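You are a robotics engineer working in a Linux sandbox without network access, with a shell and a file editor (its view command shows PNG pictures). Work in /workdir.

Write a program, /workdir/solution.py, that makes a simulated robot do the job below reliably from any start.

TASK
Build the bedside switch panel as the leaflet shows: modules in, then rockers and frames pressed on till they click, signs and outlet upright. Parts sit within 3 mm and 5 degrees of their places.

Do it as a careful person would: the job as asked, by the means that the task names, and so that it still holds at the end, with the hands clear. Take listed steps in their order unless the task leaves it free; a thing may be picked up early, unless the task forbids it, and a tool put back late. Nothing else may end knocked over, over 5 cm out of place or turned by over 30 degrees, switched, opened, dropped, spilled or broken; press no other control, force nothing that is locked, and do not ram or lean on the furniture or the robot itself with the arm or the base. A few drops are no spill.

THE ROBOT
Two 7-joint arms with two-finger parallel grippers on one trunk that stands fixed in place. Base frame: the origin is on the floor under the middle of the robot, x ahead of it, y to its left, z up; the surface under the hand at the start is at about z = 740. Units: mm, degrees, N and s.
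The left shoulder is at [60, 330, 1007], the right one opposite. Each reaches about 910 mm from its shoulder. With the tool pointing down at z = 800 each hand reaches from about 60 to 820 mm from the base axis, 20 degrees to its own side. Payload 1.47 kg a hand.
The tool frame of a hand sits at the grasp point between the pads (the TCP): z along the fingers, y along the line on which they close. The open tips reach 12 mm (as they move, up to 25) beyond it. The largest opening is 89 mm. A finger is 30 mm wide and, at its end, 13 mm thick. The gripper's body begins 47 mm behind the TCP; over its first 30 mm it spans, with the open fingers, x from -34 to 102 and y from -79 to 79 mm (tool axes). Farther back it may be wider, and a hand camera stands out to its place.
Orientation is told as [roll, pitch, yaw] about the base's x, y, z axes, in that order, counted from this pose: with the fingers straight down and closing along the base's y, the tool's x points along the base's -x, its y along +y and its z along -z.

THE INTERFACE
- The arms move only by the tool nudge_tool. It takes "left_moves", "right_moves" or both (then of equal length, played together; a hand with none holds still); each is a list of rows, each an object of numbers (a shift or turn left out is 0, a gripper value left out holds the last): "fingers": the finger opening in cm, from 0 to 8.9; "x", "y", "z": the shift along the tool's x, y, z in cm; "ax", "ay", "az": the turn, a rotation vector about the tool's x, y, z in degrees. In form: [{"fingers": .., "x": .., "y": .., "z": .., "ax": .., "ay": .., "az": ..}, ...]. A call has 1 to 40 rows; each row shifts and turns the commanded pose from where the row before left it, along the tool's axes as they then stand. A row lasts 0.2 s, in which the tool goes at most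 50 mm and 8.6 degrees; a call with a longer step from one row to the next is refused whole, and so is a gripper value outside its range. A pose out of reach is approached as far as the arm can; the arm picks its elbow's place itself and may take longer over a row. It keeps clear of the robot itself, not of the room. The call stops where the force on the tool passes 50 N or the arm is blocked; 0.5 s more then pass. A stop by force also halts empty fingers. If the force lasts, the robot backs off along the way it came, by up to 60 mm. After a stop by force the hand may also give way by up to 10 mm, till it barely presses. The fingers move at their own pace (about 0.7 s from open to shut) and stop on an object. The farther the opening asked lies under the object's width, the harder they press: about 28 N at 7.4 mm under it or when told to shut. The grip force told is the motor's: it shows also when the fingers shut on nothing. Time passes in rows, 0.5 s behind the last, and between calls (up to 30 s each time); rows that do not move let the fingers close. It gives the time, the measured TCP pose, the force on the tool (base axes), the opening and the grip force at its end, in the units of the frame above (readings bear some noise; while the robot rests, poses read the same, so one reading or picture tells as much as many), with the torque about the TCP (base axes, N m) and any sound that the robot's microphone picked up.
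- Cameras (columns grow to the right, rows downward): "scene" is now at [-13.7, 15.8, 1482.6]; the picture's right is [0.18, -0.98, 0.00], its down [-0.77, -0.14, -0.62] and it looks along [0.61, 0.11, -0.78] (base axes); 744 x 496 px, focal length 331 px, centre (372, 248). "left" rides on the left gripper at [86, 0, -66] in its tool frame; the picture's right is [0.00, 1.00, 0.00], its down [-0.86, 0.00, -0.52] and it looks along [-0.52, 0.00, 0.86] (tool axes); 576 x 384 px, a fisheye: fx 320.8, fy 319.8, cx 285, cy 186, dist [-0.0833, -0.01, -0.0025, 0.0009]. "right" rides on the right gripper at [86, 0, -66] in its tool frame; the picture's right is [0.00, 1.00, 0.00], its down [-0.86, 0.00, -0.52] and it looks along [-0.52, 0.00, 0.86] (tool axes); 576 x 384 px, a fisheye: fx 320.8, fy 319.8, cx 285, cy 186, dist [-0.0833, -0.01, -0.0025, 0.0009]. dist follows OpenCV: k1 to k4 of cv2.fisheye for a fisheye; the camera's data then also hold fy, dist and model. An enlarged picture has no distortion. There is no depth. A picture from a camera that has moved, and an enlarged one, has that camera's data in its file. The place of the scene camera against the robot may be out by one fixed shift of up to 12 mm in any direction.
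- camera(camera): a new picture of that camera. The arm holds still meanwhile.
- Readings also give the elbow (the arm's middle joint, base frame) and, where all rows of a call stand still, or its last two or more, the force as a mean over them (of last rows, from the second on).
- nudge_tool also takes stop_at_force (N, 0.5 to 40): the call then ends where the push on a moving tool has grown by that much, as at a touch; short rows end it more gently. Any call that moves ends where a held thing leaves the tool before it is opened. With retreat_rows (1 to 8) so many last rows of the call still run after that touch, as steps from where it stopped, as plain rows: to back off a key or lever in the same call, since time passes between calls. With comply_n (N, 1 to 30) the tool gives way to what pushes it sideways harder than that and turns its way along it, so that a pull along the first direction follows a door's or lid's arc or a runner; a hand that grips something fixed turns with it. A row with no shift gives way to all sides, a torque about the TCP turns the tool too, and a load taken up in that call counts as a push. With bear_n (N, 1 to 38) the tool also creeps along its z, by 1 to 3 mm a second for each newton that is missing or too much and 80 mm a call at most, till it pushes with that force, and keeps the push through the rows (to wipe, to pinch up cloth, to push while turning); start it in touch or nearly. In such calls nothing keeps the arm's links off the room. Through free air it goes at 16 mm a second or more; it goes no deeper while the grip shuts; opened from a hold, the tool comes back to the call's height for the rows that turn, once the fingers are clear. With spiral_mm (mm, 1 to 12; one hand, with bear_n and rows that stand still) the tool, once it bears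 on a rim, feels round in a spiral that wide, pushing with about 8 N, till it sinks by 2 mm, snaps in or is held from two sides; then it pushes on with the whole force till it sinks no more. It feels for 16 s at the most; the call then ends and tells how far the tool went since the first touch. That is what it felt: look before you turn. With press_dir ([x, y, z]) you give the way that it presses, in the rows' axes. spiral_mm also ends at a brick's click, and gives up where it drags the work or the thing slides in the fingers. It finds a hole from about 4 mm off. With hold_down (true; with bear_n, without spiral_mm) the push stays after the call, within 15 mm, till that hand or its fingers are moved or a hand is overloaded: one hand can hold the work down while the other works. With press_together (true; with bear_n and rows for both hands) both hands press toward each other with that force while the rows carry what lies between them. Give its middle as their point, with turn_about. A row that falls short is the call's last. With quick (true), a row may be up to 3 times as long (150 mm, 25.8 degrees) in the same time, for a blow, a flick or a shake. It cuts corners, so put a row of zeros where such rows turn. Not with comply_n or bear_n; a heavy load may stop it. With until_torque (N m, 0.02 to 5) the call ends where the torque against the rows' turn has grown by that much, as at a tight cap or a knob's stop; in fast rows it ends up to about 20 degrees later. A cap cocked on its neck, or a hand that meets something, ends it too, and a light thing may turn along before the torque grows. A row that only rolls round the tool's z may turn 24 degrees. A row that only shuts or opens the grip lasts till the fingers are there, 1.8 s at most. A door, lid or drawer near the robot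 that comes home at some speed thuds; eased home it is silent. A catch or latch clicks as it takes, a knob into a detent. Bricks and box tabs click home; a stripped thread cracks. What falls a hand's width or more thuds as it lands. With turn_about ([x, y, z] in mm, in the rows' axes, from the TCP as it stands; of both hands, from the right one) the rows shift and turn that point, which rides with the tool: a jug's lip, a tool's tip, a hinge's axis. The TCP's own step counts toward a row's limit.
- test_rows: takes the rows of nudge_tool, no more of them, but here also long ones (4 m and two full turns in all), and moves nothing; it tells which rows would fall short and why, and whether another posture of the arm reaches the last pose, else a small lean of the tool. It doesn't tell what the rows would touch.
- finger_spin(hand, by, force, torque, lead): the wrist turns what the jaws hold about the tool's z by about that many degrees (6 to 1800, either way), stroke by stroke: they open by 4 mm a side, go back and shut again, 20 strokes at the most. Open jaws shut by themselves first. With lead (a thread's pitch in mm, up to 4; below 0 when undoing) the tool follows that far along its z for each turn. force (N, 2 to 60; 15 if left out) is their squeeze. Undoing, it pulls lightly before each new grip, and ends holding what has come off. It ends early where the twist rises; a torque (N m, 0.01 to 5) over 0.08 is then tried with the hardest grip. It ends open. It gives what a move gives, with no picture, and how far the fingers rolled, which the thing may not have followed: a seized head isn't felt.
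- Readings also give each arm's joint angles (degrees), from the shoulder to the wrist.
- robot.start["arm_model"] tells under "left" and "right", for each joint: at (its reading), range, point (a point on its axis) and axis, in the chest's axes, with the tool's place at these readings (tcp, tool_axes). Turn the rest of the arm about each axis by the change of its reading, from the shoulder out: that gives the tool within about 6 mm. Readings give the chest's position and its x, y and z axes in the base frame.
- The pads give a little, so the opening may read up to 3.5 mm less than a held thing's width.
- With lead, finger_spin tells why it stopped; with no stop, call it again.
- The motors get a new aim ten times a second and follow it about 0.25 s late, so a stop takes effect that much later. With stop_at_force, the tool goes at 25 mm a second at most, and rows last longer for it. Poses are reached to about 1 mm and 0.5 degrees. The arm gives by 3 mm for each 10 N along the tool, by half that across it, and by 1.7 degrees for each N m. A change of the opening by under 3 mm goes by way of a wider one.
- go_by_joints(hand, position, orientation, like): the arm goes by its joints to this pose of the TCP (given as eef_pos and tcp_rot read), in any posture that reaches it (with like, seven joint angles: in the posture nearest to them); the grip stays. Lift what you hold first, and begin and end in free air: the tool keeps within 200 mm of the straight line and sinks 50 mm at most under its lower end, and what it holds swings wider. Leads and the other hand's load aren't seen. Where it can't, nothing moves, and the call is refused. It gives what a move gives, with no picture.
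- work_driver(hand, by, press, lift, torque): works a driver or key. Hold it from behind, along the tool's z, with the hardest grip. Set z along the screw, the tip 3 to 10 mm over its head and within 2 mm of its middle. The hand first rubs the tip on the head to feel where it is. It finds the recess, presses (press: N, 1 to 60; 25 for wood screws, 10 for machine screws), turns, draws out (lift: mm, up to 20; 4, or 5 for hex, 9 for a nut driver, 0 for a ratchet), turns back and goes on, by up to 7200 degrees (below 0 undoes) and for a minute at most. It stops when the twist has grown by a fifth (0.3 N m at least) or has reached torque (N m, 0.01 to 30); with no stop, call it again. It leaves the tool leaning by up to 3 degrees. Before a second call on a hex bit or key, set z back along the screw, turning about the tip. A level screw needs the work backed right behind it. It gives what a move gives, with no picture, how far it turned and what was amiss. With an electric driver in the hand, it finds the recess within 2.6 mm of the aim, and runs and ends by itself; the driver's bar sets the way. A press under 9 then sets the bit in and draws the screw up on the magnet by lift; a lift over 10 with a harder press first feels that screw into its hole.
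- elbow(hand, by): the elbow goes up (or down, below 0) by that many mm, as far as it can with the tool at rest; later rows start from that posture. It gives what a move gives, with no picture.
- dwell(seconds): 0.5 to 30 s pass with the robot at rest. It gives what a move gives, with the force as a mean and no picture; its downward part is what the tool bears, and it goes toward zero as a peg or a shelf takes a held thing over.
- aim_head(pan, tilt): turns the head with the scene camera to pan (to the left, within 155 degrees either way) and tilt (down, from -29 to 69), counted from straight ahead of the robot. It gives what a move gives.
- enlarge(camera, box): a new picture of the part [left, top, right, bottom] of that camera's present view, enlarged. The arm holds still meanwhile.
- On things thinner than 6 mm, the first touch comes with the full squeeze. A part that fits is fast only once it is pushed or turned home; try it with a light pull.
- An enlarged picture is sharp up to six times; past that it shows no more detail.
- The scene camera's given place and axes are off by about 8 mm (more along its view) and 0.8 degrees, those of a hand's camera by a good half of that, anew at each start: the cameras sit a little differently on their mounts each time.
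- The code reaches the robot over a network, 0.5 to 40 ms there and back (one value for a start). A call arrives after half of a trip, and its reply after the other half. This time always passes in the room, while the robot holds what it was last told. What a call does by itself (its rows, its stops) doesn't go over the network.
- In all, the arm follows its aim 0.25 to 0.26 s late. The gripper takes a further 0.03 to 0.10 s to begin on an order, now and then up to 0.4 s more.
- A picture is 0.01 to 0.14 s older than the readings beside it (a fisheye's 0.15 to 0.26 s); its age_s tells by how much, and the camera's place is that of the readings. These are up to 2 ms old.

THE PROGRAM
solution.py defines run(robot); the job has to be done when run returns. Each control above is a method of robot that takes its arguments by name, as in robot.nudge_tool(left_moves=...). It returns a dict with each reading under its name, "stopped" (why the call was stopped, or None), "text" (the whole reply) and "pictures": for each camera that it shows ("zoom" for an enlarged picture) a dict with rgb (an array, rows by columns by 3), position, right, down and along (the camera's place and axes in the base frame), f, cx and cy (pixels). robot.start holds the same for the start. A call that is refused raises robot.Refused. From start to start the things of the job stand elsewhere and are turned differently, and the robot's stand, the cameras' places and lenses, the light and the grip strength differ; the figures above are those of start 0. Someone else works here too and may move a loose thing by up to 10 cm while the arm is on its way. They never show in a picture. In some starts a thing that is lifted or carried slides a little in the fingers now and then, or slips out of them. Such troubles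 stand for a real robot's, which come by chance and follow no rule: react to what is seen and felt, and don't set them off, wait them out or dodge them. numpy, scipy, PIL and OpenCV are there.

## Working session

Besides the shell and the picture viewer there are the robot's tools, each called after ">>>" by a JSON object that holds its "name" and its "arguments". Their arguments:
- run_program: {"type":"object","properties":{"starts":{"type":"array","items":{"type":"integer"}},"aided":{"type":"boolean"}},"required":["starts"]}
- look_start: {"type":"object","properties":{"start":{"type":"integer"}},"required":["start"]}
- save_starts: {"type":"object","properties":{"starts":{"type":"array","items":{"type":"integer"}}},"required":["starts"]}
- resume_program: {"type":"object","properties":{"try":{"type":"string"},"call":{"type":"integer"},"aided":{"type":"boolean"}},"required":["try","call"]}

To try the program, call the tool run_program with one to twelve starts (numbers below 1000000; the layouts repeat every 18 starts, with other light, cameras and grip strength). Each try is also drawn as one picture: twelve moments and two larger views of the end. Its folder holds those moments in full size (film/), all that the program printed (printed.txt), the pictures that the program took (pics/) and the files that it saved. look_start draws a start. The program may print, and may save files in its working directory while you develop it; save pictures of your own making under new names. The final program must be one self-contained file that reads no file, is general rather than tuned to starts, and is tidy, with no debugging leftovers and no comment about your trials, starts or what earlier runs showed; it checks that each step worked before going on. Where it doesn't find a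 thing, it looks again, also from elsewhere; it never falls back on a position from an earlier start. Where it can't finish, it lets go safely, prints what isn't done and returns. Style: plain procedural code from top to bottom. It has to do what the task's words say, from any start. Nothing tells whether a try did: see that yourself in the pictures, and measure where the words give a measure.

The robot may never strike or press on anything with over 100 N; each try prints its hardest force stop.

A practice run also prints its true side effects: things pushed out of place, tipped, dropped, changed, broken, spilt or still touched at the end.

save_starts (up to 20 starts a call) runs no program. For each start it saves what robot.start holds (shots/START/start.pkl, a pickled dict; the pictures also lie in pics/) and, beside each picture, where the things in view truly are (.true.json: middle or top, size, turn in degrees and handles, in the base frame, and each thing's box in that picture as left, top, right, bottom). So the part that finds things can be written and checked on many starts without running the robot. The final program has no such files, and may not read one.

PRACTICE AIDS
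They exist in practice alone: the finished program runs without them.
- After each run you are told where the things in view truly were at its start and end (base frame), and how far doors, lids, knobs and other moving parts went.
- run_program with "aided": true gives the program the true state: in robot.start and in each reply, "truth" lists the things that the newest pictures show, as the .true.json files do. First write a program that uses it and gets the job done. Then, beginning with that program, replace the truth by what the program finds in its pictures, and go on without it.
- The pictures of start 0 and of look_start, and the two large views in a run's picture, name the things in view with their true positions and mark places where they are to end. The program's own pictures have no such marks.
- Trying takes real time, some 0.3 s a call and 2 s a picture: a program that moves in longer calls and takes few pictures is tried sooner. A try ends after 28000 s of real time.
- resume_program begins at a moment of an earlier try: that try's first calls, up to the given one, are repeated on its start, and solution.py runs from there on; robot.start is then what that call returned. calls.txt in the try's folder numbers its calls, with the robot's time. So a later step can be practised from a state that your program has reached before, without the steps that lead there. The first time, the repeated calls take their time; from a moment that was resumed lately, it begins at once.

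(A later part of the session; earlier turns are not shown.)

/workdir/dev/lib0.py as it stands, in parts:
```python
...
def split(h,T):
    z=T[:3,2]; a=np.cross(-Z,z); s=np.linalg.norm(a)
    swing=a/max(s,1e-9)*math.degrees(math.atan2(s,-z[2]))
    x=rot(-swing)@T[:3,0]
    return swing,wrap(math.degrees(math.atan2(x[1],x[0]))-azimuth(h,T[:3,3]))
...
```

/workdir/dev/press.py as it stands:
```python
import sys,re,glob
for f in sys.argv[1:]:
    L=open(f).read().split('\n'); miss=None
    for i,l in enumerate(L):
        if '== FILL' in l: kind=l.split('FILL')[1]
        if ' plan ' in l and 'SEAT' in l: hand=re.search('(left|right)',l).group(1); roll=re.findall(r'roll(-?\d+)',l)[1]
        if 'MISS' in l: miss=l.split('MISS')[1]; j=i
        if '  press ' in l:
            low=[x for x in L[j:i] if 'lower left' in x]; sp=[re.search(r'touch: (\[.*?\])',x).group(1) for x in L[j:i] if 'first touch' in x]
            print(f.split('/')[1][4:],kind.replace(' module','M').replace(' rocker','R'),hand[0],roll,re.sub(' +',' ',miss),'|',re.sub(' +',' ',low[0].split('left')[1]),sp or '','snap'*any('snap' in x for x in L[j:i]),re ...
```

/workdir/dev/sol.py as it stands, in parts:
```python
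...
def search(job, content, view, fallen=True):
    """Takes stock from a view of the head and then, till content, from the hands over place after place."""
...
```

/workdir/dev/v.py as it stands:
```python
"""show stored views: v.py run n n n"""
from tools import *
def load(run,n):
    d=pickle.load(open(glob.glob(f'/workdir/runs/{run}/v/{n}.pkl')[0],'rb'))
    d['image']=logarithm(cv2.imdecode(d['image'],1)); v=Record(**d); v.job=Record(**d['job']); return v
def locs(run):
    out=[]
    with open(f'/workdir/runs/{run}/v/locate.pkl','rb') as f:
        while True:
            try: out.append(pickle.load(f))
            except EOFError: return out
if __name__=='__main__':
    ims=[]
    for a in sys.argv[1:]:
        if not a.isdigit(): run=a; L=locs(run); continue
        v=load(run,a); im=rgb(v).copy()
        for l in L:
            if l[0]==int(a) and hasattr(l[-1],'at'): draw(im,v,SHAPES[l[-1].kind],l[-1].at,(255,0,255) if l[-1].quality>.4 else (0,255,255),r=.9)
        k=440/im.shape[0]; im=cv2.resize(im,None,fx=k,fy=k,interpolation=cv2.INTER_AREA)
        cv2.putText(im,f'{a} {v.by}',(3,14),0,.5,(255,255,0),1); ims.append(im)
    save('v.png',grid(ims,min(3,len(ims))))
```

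View /workdir/pics/v.png

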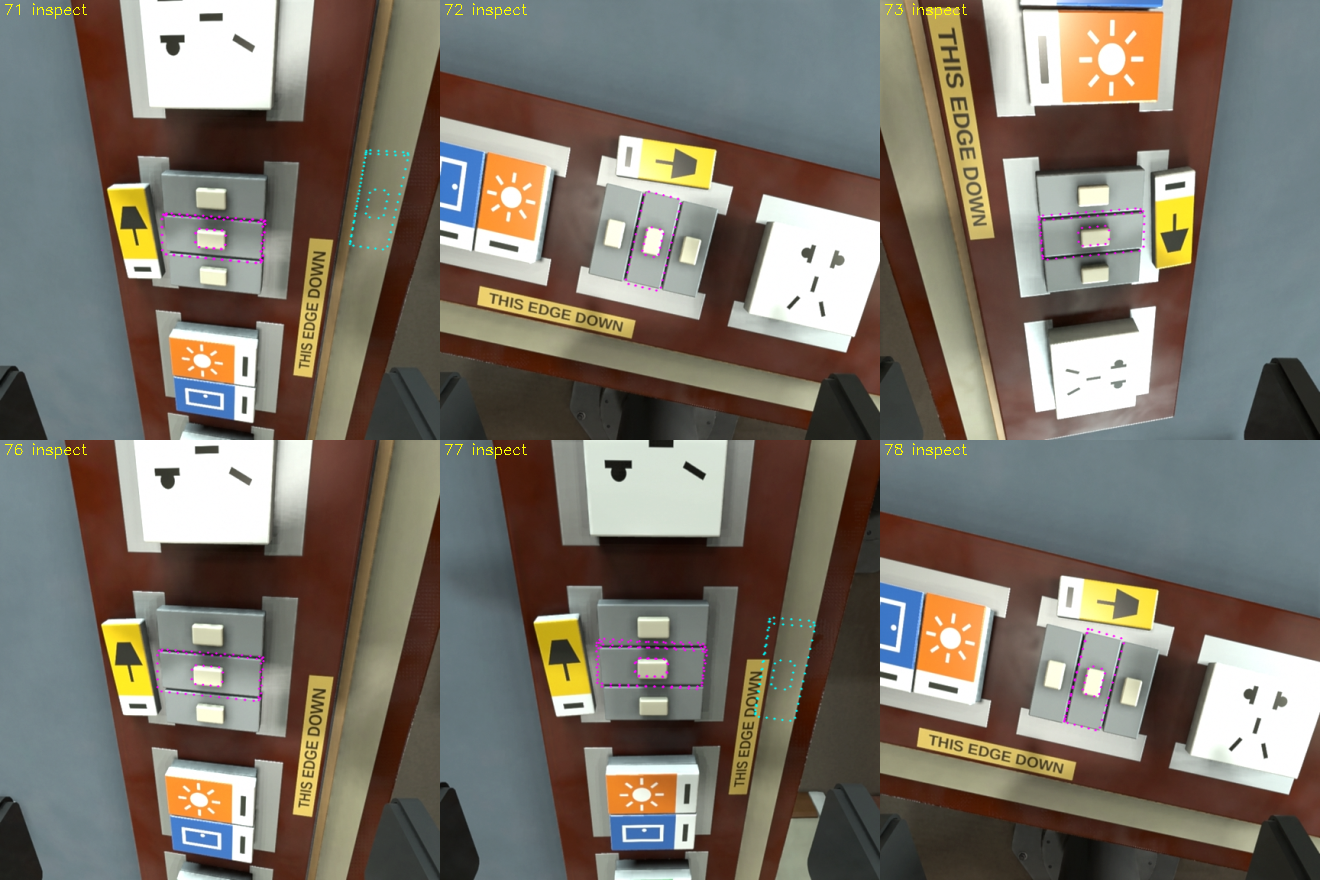

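```bash
cd /workdir; python3 dev/press.py runs/021_start11/log.txt | grep -E "R " | sed 's/  */ /g'; python3 dev/press.py runs/021_start14/log.txt runs/021_start8/log.txt | grep -A1 False| sed 's/  */ /g';  grep -B8 -A3 "None$" runs/021_start11/log.txt | tail -12 | cut -c1-150;  grep -B14 -A8 "doubt purple rocker v 78" runs/021_start14/log.txt | cut -c1-170| sed 's/  */ /g'; grep -B4 "line_up refused" runs/021_start8/log.txt | cut -c1-170; grep -B3 -A3 "take failed" runs/021_start13/log.txt | cut -c1-170
```

```text
start11 redR -148.7 l -85 [0.5 0. 5.4] r[0.1 0. 0.1] | 2.0 xy [-0.2 1.1] snap True [-0.6 0. -0.2]
start11 greenR -118.3 l 100 [0.3 0.3 6.4] r[ 0.2 -0.3 0.3] | 9.7 xy [ 0.4 -0.3] ['[-3.1, -0.1, -6.7]'] snap True [ 1.1 -1.1 -0.8]
start11 blueR -59.7 r 38 [-0.3 0.1 6.1] r[0.2 0.2 0.4] | 4.3 xy [0.9 1.4] False [-3.1 1.3 1.7]
start11 blueR -59.7 r 38 [-0.4 0.3 6. ] r[-0. 0.5 -0.1] | 4.5 xy [1.3 0.9] False [-2.8 1.9 1.5]
start11 blueR -59.7 r 38 [0. 0.2 6.2] r[-0.2 0.3 -0.1] | 2.1 xy [0.5 0.4] snap True [ 0.5 0.3 -1.6]
start11 orangeR -29.3 l -69 [-0.3 0.1 6.2] r[ 0.2 -0.2 0.1] | 5.4 xy [ 0.7 -0.2] ['[-0.6, 2.8, -3.6]'] snap True [-2.1 -0.3 -1.6]
start11 yellowR 44.5 r 44 [ 0.4 -0.1 5.9] r[0.4 0.3 0.1] | 1.5 xy [-0. -0.4] snap True [ 0.6 0.2 -1.2]
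start11 yellowR 24.2 l -64 [0.3 0.2 7.2] r[-0.1 -0.7 0.1] | 10.9 xy [-0.1 -0.8] ['[-2.8, -2.5, -0.9]'] False [ 2.8 -1.9 6.2]
start11 yellowR 24.2 l -64 [ 0.7 -0.1 7.6] r[-0.1 -0.6 0.3] | 11.2 xy [ 0.2 -0.2] ['[-2.1, -3.4, -0.1]'] False [ 4.3 -2.1 6.8]
start11 yellowR 24.2 l -64 [ 0.2 -0.2 7.5] r[ 0. -0. 0.3] | 11.1 xy [-0.4 -0.1] ['[0.8, -2.9, 0.0]'] False [3.7 1.5 7.1]
start11 yellowR 24.2 l -64 [0.4 0.1 7.3] r[-0. -1.2 0. ] | 10.7 xy [ 0.5 -0.1] ['[4.6, -0.8, -1.1]'] False [1.8 5.7 5.4]
start11 yellowR 24.2 l -64 [-0.2 -0.3 7.6] r[ 0.5 0. -0.6] | 11.6 xy [ 0. -0.] ['[3.7, 1.0, -0.3]'] False [0.2 4. 6.8]
start11 yellowR 24.2 l -64 [0.1 0.4 7.4] r[ 0. -0.2 0. ] | 11.0 xy [ 0.1 -0.7] ['[1.6, 2.6, -0.2]'] False [-2.7 2.3 6.3]
start11 yellowR 24.2 l -64 [0.3 0.4 7.3] r[-0.3 -0.6 0.8] | 10.9 xy [ 0.2 -0.1] ['[-2.3, 4.4, -4.7]'] snap True [-1.5 0.1 -1.3]
start11 purpleR 64.8 l 122 [0.3 0.1 7.5] r[ 0.1 -0.6 -1.1] | 11.8 xy [-0.1 -0.3] ['[-0.3, 0.0, -8.0]'] snap True [ 1.3 0.5 -0.9]
start14 blueR -59.7 r 32 [0.4 0.2 5.9] r[0.2 0.1 0.2] | 4.9 xy [0.2 1.4] False [-2.8 0.8 1.7]
start14 blueR -59.7 r 32 [-0.3 -0.1 6. ] r[-0.1 -0. -0.1] | 1.7 xy [0.1 0.1] snap True [ 0.8 -0. -1.5]
--
start8 yellowR 44.5 r 35 [-0.3 -0. 6.2] r[-0.1 0.1 -0.5] | 5.0 xy [0.3 0.5] False [-1.6 1.5 1.6]
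start8 yellowR 44.5 r 35 [-0.3 0. 6.2] r[-0.3 0.4 -0.1] | 1.8 xy [ 0.4 -0.6] snap True [ 0.3 0.4 -0.8]
1181.8 c853  plan frame left w86/89  roll127 tilt-0 -> roll109 tilt0 SEAT 0.2s
1184.3 c856   locate v 113 frame 1 reach 14 -> frame [500.8 461.5 749.4] y144 u[  0   0 100] q0.77 a0.99 1.0s
1184.3 c856  examine True frame [500.8 461.5 749.4] y144 u[  0   0 100] moved [-0.3  0.5 -1.5]
1184.3 c856  plan frame left w86/89  roll127 tilt-0 -> roll109 tilt0 SEAT 0.2s
1189.0 c859    lower left 0.3 xy [0.1 0.1]
1190.9 c861    lower left -0.1 xy [0.5 0.4]
1191.8 c862  take True off [0.4 0.4 0.1] op 86.1
1196.8 c867   held v 114 None q0.25 in tool None
1196.8 c867 NOTE held v 114 None
1196.8 c867 NOTE line_up refused frame
1204.8 c870    lower left 0.2 xy [ 0.3 -0.4]
1206.0 c871     nudge_tool ['stopped in row 3 (left hand): TOUCH'] F [-0.3, 0.2, 1.8] op 86.1
 706.0 c544 NOTE spiral
 706.0 c544 press True [-1.5 -0.3 -1.5] r[ 0. -0.3 0.3]
 709.0 c547 == END yellow rocker True real 1160 cpu 112
 709.0 c547 == FILL purple rocker 64.8
 709.0 c547 plan purple rocker left w50/60 roll-91 tilt28 -> roll-0 tilt-19 [464.3 182.7 750. ] y160 u[ 0 0 100] 0.5s
 712.1 c549 NOTE refused left [233.2 410.3 856.9] y-56 u[ 27 -17 -95]
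 714.8 c550 nudge_tool ["left hand out of reach, approached as far as the arm can: row 3 (row 3: the arm would meet the robot's body; short by 11.0 mm and 2.0 degrees
 714.8 c550 NOTE left hand out of reach, approached as far as the arm can: row 3 (row 3: the arm would meet
 718.7 c553 locate v 77 purple rocker 1 reach 14 -> purple rocker [221.6 582.7 750. ] y-28 u[-100 -3 2] q0.49 a0.87 0.9s
 718.7 c553 examine True purple rocker [221.6 582.7 750. ] y-28 u[-100 -3 2] moved [-6.8 7.6 0.3]
 718.7 c553 plan purple rocker left w50/60 roll122 tilt0 -> roll-15 tilt54 [530.3 7.6 750. ] y130 u[ 0 0 100] 0.6s
 727.5 c557 locate v 78 purple rocker 1 reach 14 -> purple rocker [201. 574. 750.1] y-124 u[100 0 -1] q-0.16 a0.76 1.0s
 727.5 c557 locate v 78 purple rocker 1 reach 14 -> purple rocker [194.6 574.5 757.9] y-91 u[72 0 69] q-0.02 a0.58 0.9s
 727.5 c557 locate v 78 purple rocker 1 reach 80 -> purple rocker [187.9 532.2 750.4] y-0 u[-21 -2 -98] q0.19 a0.53 2.4s
 727.5 c557 NOTE doubt purple rocker v 78
 734.8 c560 locate v 79 purple rocker 1 reach 14 -> purple rocker [219.4 587.6 750.9] y56 u[100 0 3] q0.02 a0.80 0.5s
 734.8 c560 locate v 79 purple rocker 1 reach 14 -> purple rocker [219.4 587.6 750.9] y56 u[100 0 3] q0.02 a0.80 0.7s
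 734.8 c560 locate v 79 purple rocker 1 reach 80 -> purple rocker [204.4 503.9 749.9] y6 u[-100 1 3] q0.23 a0.77 2.0s
 734.8 c560 NOTE doubt purple rocker v 79
 734.8 c560 examine False purple rocker [221.6 582.7 750. ] y-28 u[-100 -3 2] moved [0. 0. 0.]
 734.8 c560 NOTE gone purple rocker v 79
 739.7 c571 head view 80
 739.7 c571 locate v 80 purple rocker 1 reach 20 -> purple rocker [201.8 564.3 751.5] y-45 u[ 82 -55 -15] q0.40 a0.61 0.8s
 344.8 c246   held v 39 [-0.7  0.5 -0.6] r[ 0.6  1.  -0.7] q0.57 in tool [ 7.5 -0.6 46. ]
 344.8 c246   seat [ 0.1  0.3 -0. ] r[ 0.  0. -0.] a0.96 MISS [-1.1  0.5 23.4] r[ 0.7  1.  -0.6]
 347.4 c249   held v 40 [-0.7 -0.   0.1] r[ 0.5  1.3 -0.4] q0.53 in tool [ 6.8 -0.7 45.8]
 347.4 c249   seat [ 0.  -0.3 -0.2] r[ 0.  0. -0.] a0.99 MISS [-0.4  0.6 24.4] r[ 0.8  1.4 -0.5]
 347.4 c249 NOTE line_up refused narrow module
 804.5 c612     nudge_tool ['stopped in row 4 (right hand): TOUCH'] F [-0.1, -0.7, 2.8] op 89.0
 804.5 c612    lower left 5.4 xy [2.8 1.1]
 805.6 c613  take False off [ 2.1  1.2 44.3] op 88.6
 805.6 c613 NOTE take failed frame
 805.6 c613  plan frame right w86/89  roll-83 tilt-3 -> roll48 tilt0 SEAT 0.2s
 810.0 c617   locate v 82 frame 1 reach 14 -> frame [ 673.  -257.1  747.9] y104 u[15 -1 99] q0.80 a0.98 1.2s
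 810.0 c617  examine True frame [ 673.  -257.1  747.9] y104 u[15 -1 99] moved [ 0.9  0.2 -0.3]
```

```bash
cd /workdir/dev; cat > t26.py <<'E'
import sys,re,numpy as np
np.set_printoptions(suppress=True,precision=1,linewidth=200)
vec=lambda s:np.array(s.split(),float)
R={}
for f in sys.argv[1:]:
    z0=None
    for l in open(f):
        if ' plan ' in l and 'NOTE' not in l: kind=re.search(r'plan (.*?) (left|right)',l); hand=kind.group(2); kind=kind.group(1)
        if 'take True' in l: z0=None; first=True
        m=re.search(r'held v (\d+) \[(.*?)\].*in tool \[(.*?)\]',l)
        if m:
            t=vec(m.group(3)); d=vec(m.group(2))
            if z0 is None: z0=t[2]+d[2]
        m=re.search(r'seat \[(.*?)\].*MISS',l)
        if m: s=vec(m.group(1))[2]
        m=re.search(r'press (True|False) \[(.*?)\]',l)
        if m and first:
            first=False; k='narrow rocker' if kind[:3] in('yel','pur') else 'wide rocker' if 'rocker' in kind else kind
            R.setdefault(k,[]).append((z0-t[2],s,vec(m.group(2))[2] if m.group(1)=='True' else np.nan))
for k,r in R.items():
    r=np.array(r); e=r[:,0]-r[:,1]; ok=np.isfinite(r[:,2])&(abs(e)<4)
    print(k,len(r),'held dz',np.median(r[:,0]).round(2),r[ok,0].std().round(2),'seat dz',r[:,1].mean().round(2),r[:,1].std().round(2),'e',np.median(e).round(2),e[ok].std().round(2),'final',r[ok,2].mean().round(2),r[ok,2].std().round(2),'corr',np.corrcoef(e[ok],r[ok,2])[0,1].round(2),'kin final',(r[ok,2]-e[ok]).std().round(2))
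E
python3 t26.py ../runs/021*/log.txt; grep -h "held v" ../runs/021_start11/log.txt | sed -n '42,47p' | cut -c1-100; grep -n "FILL yellow rocker 24" -A14 ../runs/021_start11/log.txt | grep "held v"| cut -c1-100;  grep -n "FILL blue" -A14 ../runs/021_start14/log.txt | grep "held v"| cut -c1-100
```

```text
wide module 24 held dz -0.5 0.41 seat dz -0.53 0.38 e 0.1 0.37 final 0.39 0.44 corr 0.66 kin final 0.34
outlet 6 held dz -0.7 1.18 seat dz -0.72 0.33 e 0.25 1.27 final 0.37 0.4 corr -0.28 kin final 1.43
narrow module 18 held dz -0.85 0.54 seat dz -0.35 0.41 e -0.4 0.61 final -0.03 0.61 corr 0.75 kin final 0.44
wide rocker 24 held dz -1.3 0.72 seat dz -0.45 0.42 e -0.8 0.63 final -0.71 0.53 corr 0.84 kin final 0.34
narrow rocker 19 held dz -1.1 0.62 seat dz -0.16 0.37 e -1.0 0.54 final -1.04 0.55 corr 0.91 kin final 0.24
frame 20 held dz -0.3 0.31 seat dz -0.57 0.31 e 0.3 0.37 final -0.21 0.25 corr 0.73 kin final 0.25
 850.7 c646   held v 85 [-0.8 -0.8 -0.3] r[-0.5 -0.5  1.1] q0.79 in tool [ 6.6  0.6 25.4]
 855.8 c652   held v 86 [-0.2 -0.3 -0.1] r[ 0.6 -1.3 -1.4] q0.80 in tool [ 6.4  0.7 25.4]
 859.2 c656   held v 87 [0.  0.5 0.3] r[ 0.  -0.4  0.1] q0.79 in tool [ 6.4  0.8 25.1]
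 882.9 c664   held v 88 [0.5 0.1 0. ] r[-0.7 -2.1  1.4] q0.81 in tool [ 6.8  0.8 25.1]
 887.4 c670   held v 89 [0.4 0.5 0.2] r[-0.  -0.3 -0.3] q0.75 in tool [ 7.1  0.3 24.9]
 891.2 c675   held v 90 [-0.5  0.1 -0.1] r[ 0.6 -1.  -1.5] q0.81 in tool [ 6.6  0.4 25. ]
253- 519.0 c397   held v 58 [ 2.3 -1.  -1.6] r[ 0.1 -1.6  0.5] q0.62 in tool [-0.7 -1.1 26.8]
256- 523.7 c402   held v 59 [ 0.2  0.  -0.4] r[0.2 0.2 0.2] q0.66 in tool [-0.8 -1.1 27.3]
```

```bash
cd /workdir; grep -E "purple" runs/021_start14/log.txt | grep -v "locate v 7[789]" | cut -c1-150| sed 's/  */ /g'; cd dev; python3 v.py 021_start14 77 79 81 021_start11 114 021_start15 70 021_start11 12
```

```text
 67.9 c51 locate v 9 purple rocker 1 reach 20 -> purple rocker [228.4 575. 749.8] y149 u[-83 54 14] q0.53 a0.65 0.5s
 709.0 c547 == FILL purple rocker 64.8
 709.0 c547 plan purple rocker left w50/60 roll-91 tilt28 -> roll-0 tilt-19 [464.3 182.7 750. ] y160 u[ 0 0 100] 0.5s
 718.7 c553 examine True purple rocker [221.6 582.7 750. ] y-28 u[-100 -3 2] moved [-6.8 7.6 0.3]
 718.7 c553 plan purple rocker left w50/60 roll122 tilt0 -> roll-15 tilt54 [530.3 7.6 750. ] y130 u[ 0 0 100] 0.6s
 727.5 c557 NOTE doubt purple rocker v 78
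 734.8 c560 NOTE doubt purple rocker v 79
 734.8 c560 examine False purple rocker [221.6 582.7 750. ] y-28 u[-100 -3 2] moved [0. 0. 0.]
 734.8 c560 NOTE gone purple rocker v 79
 739.7 c571 locate v 80 purple rocker 1 reach 20 -> purple rocker [201.8 564.3 751.5] y-45 u[ 82 -55 -15] q0.40 a0.61 0.8s
 739.7 c571 locate v 80 purple rocker 1 reach 20 -> purple rocker [593. 59.2 748.4] y1 u[ 3 -1 -100] q0.62 a0.97 0.9s
 739.7 c571 plan purple rocker right w50/60 roll145 tilt0 -> roll-0 tilt2 [ 533.6 -175.6 758. ] y-162 u[ 0 0 -100] 1.6s
 754.5 c577 locate v 81 purple rocker 1 reach 14 -> purple rocker [591.6 59.3 747. ] y-177 u[ 2 4 -100] q0.82 a1.00 1.1s
 754.5 c577 examine True purple rocker [591.6 59.3 747. ] y-177 u[ 2 4 -100] moved [-1.4 0. -1.3]
 754.5 c577 plan purple rocker right w50/60 slim roll147 tilt0 -> roll-0 tilt1 [ 533.6 -175.6 758. ] y18 u[ 0 0 -100] 1.2s
 778.4 c590 put down purple rocker [ 533.6 -175.6 758. ] y18 u[ 0 0 -100]
 778.4 c590 plan purple rocker right w50/60 slim roll-0 tilt55 -> roll0 tilt-26 [ 502.8 -173.9 759.8] y19 u[-94 -33 0] 0.8s
 786.3 c597 locate v 82 purple rocker 1 reach 14 -> purple rocker [ 533.6 -176. 758.2] y18 u[ 1 1 -100] q0.78 a1.00 0.4s
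 786.3 c597 examine True purple rocker [ 533.6 -176. 758.2] y18 u[ 1 1 -100] moved [-0.1 -0.4 0.2]
 786.3 c597 plan purple rocker right w50/60 slim roll-1 tilt55 -> roll-0 tilt-27 [ 502.8 -173.9 759.8] y19 u[-94 -33 0] 0.7s
 809.7 c612 put down purple rocker [ 502.8 -173.9 759.8] y19 u[-94 -33 0]
 809.7 c612 plan purple rocker right w50/60 roll0 tilt42 -> roll-0 tilt-12 [ 465.3 -138.1 750. ] y-155 u[ 0 0 100] 0.4s
 817.4 c619 locate v 83 purple rocker 1 reach 14 -> purple rocker [ 502.2 -175.3 759.8] y-64 u[-94 -33 0] q0.72 a0.98 0.4s
 817.4 c619 examine True purple rocker [ 502.2 -175.3 759.8] y-64 u[-94 -33 0] moved [-0.6 -1.4 0.1]
 817.4 c619 plan purple rocker right w50/60 roll0 tilt42 -> roll0 tilt-12 [ 465.3 -138.1 750. ] y-155 u[ 0 0 100] 0.4s
 835.6 c631 put down purple rocker [ 465.3 -138.1 750. ] y-155 u[ 0 0 100]
 835.6 c631 plan purple rocker right w50/62 roll0 tilt0 -> roll42 tilt0 SEAT 0.1s
 839.7 c636 locate v 84 purple rocker 1 reach 14 -> purple rocker [ 463.9 -138.1 749.9] y-155 u[ 0 0 100] q0.83 a0.98 0.6s
 839.7 c636 examine True purple rocker [ 463.9 -138.1 749.9] y-155 u[ 0 0 100] moved [-1.4 -0.1 -0.1]
 839.7 c636 plan purple rocker right w50/62 roll-0 tilt-0 -> roll42 tilt0 SEAT 0.1s
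 884.1 c672 == END purple rocker True real 1450 cpu 138
```

View /workdir/pics/v.png

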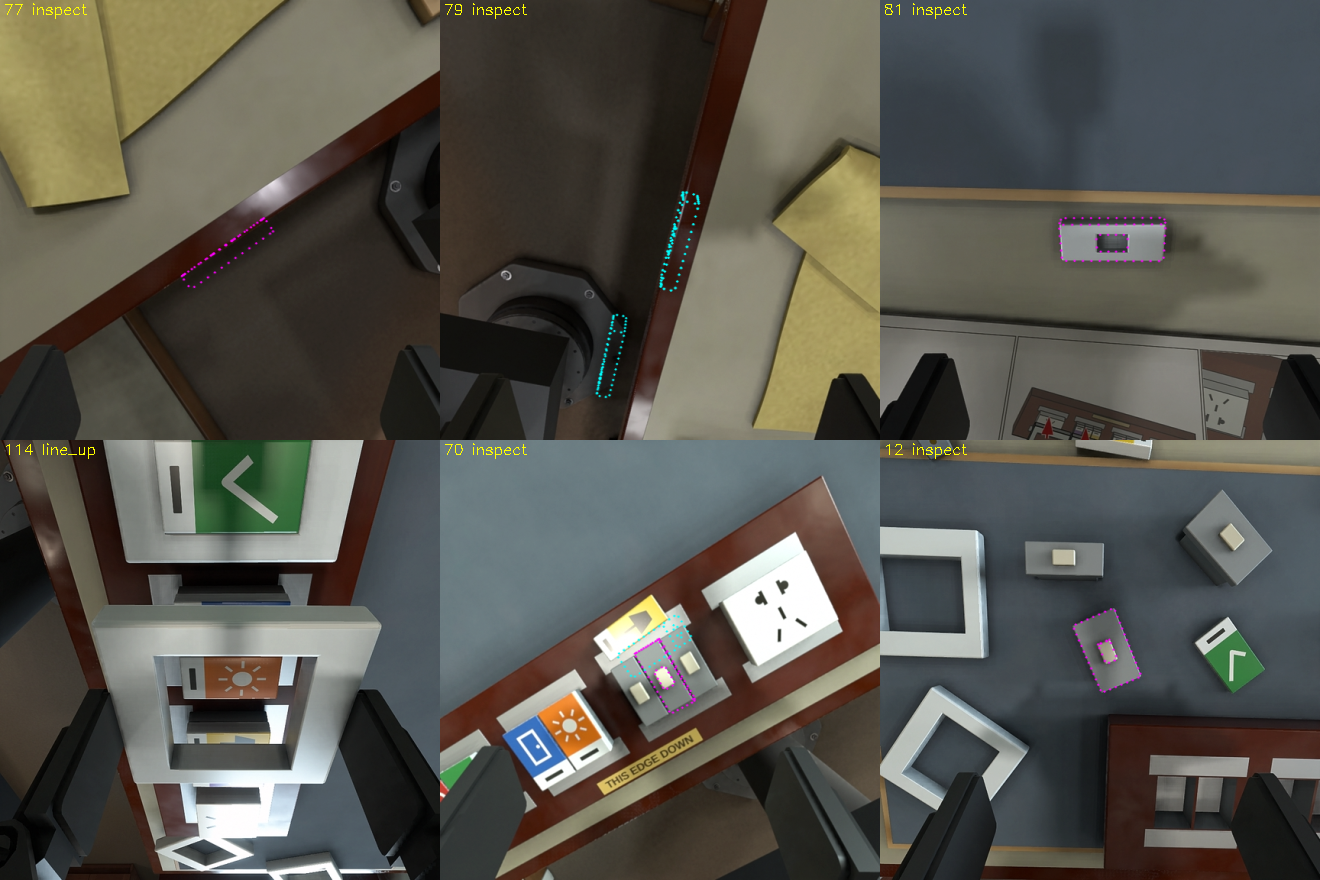

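```bash
cd /workdir; ls; wc -l src/*.py; cat dev/build.sh; cat src/01*.py src/02*.py
```

```text
dev
pics
runs
shots
solution.py
src
start0
   98 src/01_head.py
  107 src/02_models.py
  159 src/03_vision.py
  289 src/04_find.py
  141 src/05_arms.py
  222 src/06_look.py
  273 src/07_plan.py
  300 src/08_handle.py
  144 src/09_job.py
 1733 total
cd /workdir; cat src/0*.py > dev/sol.py; wc -l dev/sol.py
"""Builds the bedside switch panel: modules in, then rockers, then frames pressed on.

The head camera finds the panel and the parts. The hand cameras, calibrated on the panel, measure
each part before it is gripped, in the fingers over its place, and again once it is in. A part
that leans, lies, is hemmed in or is out of one hand's reach is first put down on a free spot.

Units are mm, degrees, N and s; a pose is a 4 x 4 matrix. The axes of the panel and of each part
are: x to the right, y toward the upper edge, z out of the face.
"""
import itertools
import math
from types import SimpleNamespace as Record

import cv2
import numpy as np
from numpy.lib.stride_tricks import sliding_window_view
from scipy.optimize import least_squares
from scipy.spatial.transform import Rotation


# ---------------------------------------------------------------- geometry

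X, Y, Z = np.eye(3)
CORNERS = np.array(list(itertools.product((0, 1), repeat=3)))


def turn(vector):
    return cv2.Rodrigues(np.radians(np.asarray(vector, float)))[0]


def turn_vector(axes):
    return Rotation.from_matrix(axes[:3, :3]).as_rotvec(degrees=True)


def pose(place=(0, 0, 0), axes=np.eye(3)):
    result = np.eye(4)
    result[:3, :3], result[:3, 3] = axes[:3, :3], place
    return result


def inverse(at):
    return pose(-at[:3, :3].T @ at[:3, 3], at[:3, :3].T)


def moved(at, points):
    return points @ at[:3, :3].T + at[:3, 3]


def shifted(at, by):
    return pose(at[:3, 3] + by, at)


def length(vectors):
    return np.linalg.norm(vectors, axis=-1)


def wrapped(angle):
    return (angle + 180) % 360 - 180


def bearing(vector):
    return math.degrees(math.atan2(vector[1], vector[0]))


def angle_between(first, second):
    return math.degrees(math.atan2(length(np.cross(first, second)), np.dot(first, second)))


def alike(first, second, distance, angle):
    return length((first - second)[:3, 3]) < distance and length(turn_vector(inverse(first) @ second)) < angle


def block(width, depth, low, high, x=0.0, y=0.0):
    """A box along the axes, as its lowest and highest corner."""
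    return np.array([[x - width / 2, y - depth / 2, low], [x + width / 2, y + depth / 2, high]])


def corners(blocks):
    return np.reshape(blocks, (-1, 2, 3))[:, CORNERS, [0, 1, 2]].reshape(-1, 3)


def edges(*blocks):
    """The edges of boxes or flat rectangles, each as its two ends."""
    pairs = [(a, b) for a in range(8) for b in range(a) if a ^ b in (1, 2, 4)]
    found = np.unique(np.concatenate([corners(one)[pairs] for one in blocks]), axis=0)
    return found[length(found[:, 0] - found[:, 1]) > 0]


def hidden(points, eyes, blocks):
    """For each eye, which of the points lie behind one of the blocks."""
    rays = (np.asarray(eyes)[..., None, :] - points + 1e-6).astype(np.float32)
    result = np.zeros(rays.shape[:-1], bool)
    for low, high in blocks:
        first = (low + 0.02 - points).astype(np.float32) / rays
        second = (high - 0.02 - points).astype(np.float32) / rays
        enter, leave = np.minimum(first, second).max(-1), np.maximum(first, second).min(-1)
        result |= (enter < leave) & (leave > 0) & (enter < 1)
    return result


# ---------------------------------------------------------------- the things and the leaflet's plan

TABLE_TOP, MAT_TOP, PANEL_TOP = 740.0, 750.0, 778.0
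BAYS = (-133.5, -44.5, 44.5, 133.5)


def shape(painted, lines, spacing=4.0):
    """A thing to look for: sample points along its lines and on the faces of its painted blocks."""
    points, ways, shares = [], [], []
    for start, end in lines:
        size = length(end - start)
        count = max(1, round(size / spacing))
        points += [start + (end - start) * (k + 0.5) / count for k in range(count)]
        ways += [(end - start) / size] * count
        shares += [size / count] * count
    spots, facings, paints = [], [], []
    for paint, (low, high) in painted:
        for axis, side in itertools.product(range(3), (0, 1)) if paint else ():
            size = np.where(np.arange(3) == axis, 1, high - low)
            counts = np.ceil(size / (1.6 * spacing)).astype(int)
            if size.min() >= 1:
                grid = low + (np.indices(counts).reshape(3, -1).T + 0.5) / counts * size
                grid[:, axis] = (low, high)[side][axis]
                spots += list(grid)
                facings += [np.eye(3)[axis] * size.prod() / len(grid)] * len(grid)
                paints += [PAINTS.index(paint)] * len(grid)
    blocks = np.array([one for _, one in painted]).reshape(-1, 2, 3)
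    return Record(blocks=blocks, corners=corners(blocks), points=np.array(points), ways=np.array(ways),
                  shares=np.array(shares), spots=np.reshape(spots, (-1, 3)),
                  facings=np.reshape(facings, (-1, 3)), paints=np.array(paints, int))


def part_shape(family, painted, lines, hull, grip, bars=()):
    """A part also has a hull, and handles: blocks of it, each with an axis along which fingers can close on it."""
    result = shape(painted, lines)
    result.family, result.hull, result.handles = family, np.array(hull), [(grip, 1), (grip, 0), *bars]
    result.middle = np.array([0, 0, result.hull[:, 1, 2].max() / 2])
    return result


def switch_module(width):
    body, flange, toggle = block(width - 2.6, 41.4, 0, 22.1), block(width, 48.5, 22.1, 29.7), block(8, 13.6, 29.7, 34)
    return part_shape("module", [("grey", body), ("grey", flange), ("cream", toggle)],
                      edges(body, flange, toggle), [body, flange, toggle], flange)


def outlet_module():
    body, face = block(56.7, 41.4, 0, 22.3), block(59.9, 50, 22.3, 36)
    slots = [block(2.5, 8.5, 36, 36, 0, -2)] + [block(4.5, 7, 36, 36, x, 13) for x in (-7.5, 7.5)]
    slants = [[[side * 6 + gap, -10, 36], [side * 10 + gap, -17.5, 36]] for side in (-1, 1) for gap in (-1.3, 1.3)]
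    holes = [("dark", one + [[0, 0, 0], [0, 0, 0.1]]) for one in slots]
    return part_shape("outlet", [("grey", body), ("white", face)] + holes,
                      np.concatenate([edges(body, face, *slots), slants]), [body, face], face)


def rocker(width, colour):
    plate, sign, dash = block(width, 50, 0, 8), block(width, 38, 7.8, 8, 0, 6), block(width / 2, 3, 7.8, 8, 0, -19.1)
    border = [[[-width / 2, -13, 8], [width / 2, -13, 8]]]
    prints = edges(block(width / 2, 3, 8, 8, 0, -19.1), block(9, 15, 0, 0))
    return part_shape("rocker", [("white", block(width, 50, 0, 7.9)), (colour, sign), ("dark", dash)],
                      np.concatenate([edges(plate), border, prints]), [plate], plate)


def cover_frame():
    bars = [block(85.8, 17.15, 0, 12, 0, y) for y in (-34.325, 34.325)]
    bars += [block(12.2, 51.5, 0, 12, x) for x in (-36.8, 36.8)]
    outside = block(85.8, 85.8, 0, 12)
    return part_shape("frame", [("white", bar) for bar in bars], edges(outside, block(61.4, 51.5, 0, 12)), bars, outside,
                      zip(bars, (1, 1, 0, 0)))


PAINTS = ("grey", "cream", "white", "dark", "red", "green", "blue", "orange", "yellow", "purple")
SHAPES = {
    "wide module": switch_module(29.05), "narrow module": switch_module(19.05), "outlet": outlet_module(),
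    "red rocker": rocker(29.5, "red"), "green rocker": rocker(29.5, "green"), "blue rocker": rocker(29.5, "blue"),
    "orange rocker": rocker(29.5, "orange"), "yellow rocker": rocker(19.5, "yellow"),
    "purple rocker": rocker(19.5, "purple"), "frame": cover_frame()}

PANEL_BODY = block(398.7, 119.2, -28, 0)
RAILS = [block(72, 15.3, 0, 0, x, y) for x in BAYS for y in (-30.25, 30.25)]
LABEL = block(90, 11, 0, 0, 0, -51.8)
PANEL = shape([(None, PANEL_BODY)], edges(*RAILS, LABEL, block(398.7, 119.2, 0, 0)))
MAT_BODY = block(778, 315.6, -10, 0)
TABLE_AREA = block(1000, 540, -10, -10, -60, 68)
MAT = shape([], edges(block(778, 315.6, 0, 0), block(768, 305.6, 0, 0)), 10)
LEAFLET_BODY, LEAFLET_LEAN = block(423, 302, -6, 0, 0, 151), 60
LEAFLET = shape([], edges(block(423, 302, 0, 0, 0, 151)), 8)
LEAFLET_FOOT = shape([], np.array([[[-211.5, 0, 0], [211.5, 0, 0]]] + [[[x, 0, 0], [x, 120, 0]] for x in (-211.5, 211.5)]))


def seat_for(kind, x, offset=0.0):
    """A part's place in the panel, the height from which it is guided, and how far off its middle it is
    gripped, so that the fingers pass the neighbour that is already in."""
    depth, rim = {"module": (-22, 0), "outlet": (-22, 0), "rocker": (8, 12), "frame": (0, 16)}[SHAPES[kind].family]
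    return Record(kind=kind, at=pose((x, 0, depth)), guided=rim - depth, offset=offset)


WIDE_PLACES = [(bay + x, offset) for bay in BAYS[:2] for x, offset in ((-15.2, 0), (15.2, 4))]
NARROW_PLACES = [(BAYS[2], 0), (BAYS[2] - 20.3, -8), (BAYS[2] + 20.3, 8)]
LEAFLET_STEPS = [
    [seat_for("wide module", *place) for place in WIDE_PLACES],
    [seat_for("outlet", BAYS[3])] + [seat_for("narrow module", *place) for place in NARROW_PLACES],
    [seat_for(colour + " rocker", *place) for colour, place in zip(("red", "green", "blue", "orange"), WIDE_PLACES)],
    [seat_for(colour + " rocker", *place) for colour, place in zip(("yellow", "yellow", "purple"), NARROW_PLACES)],
    [seat_for("frame", bay) for bay in BAYS]]
```

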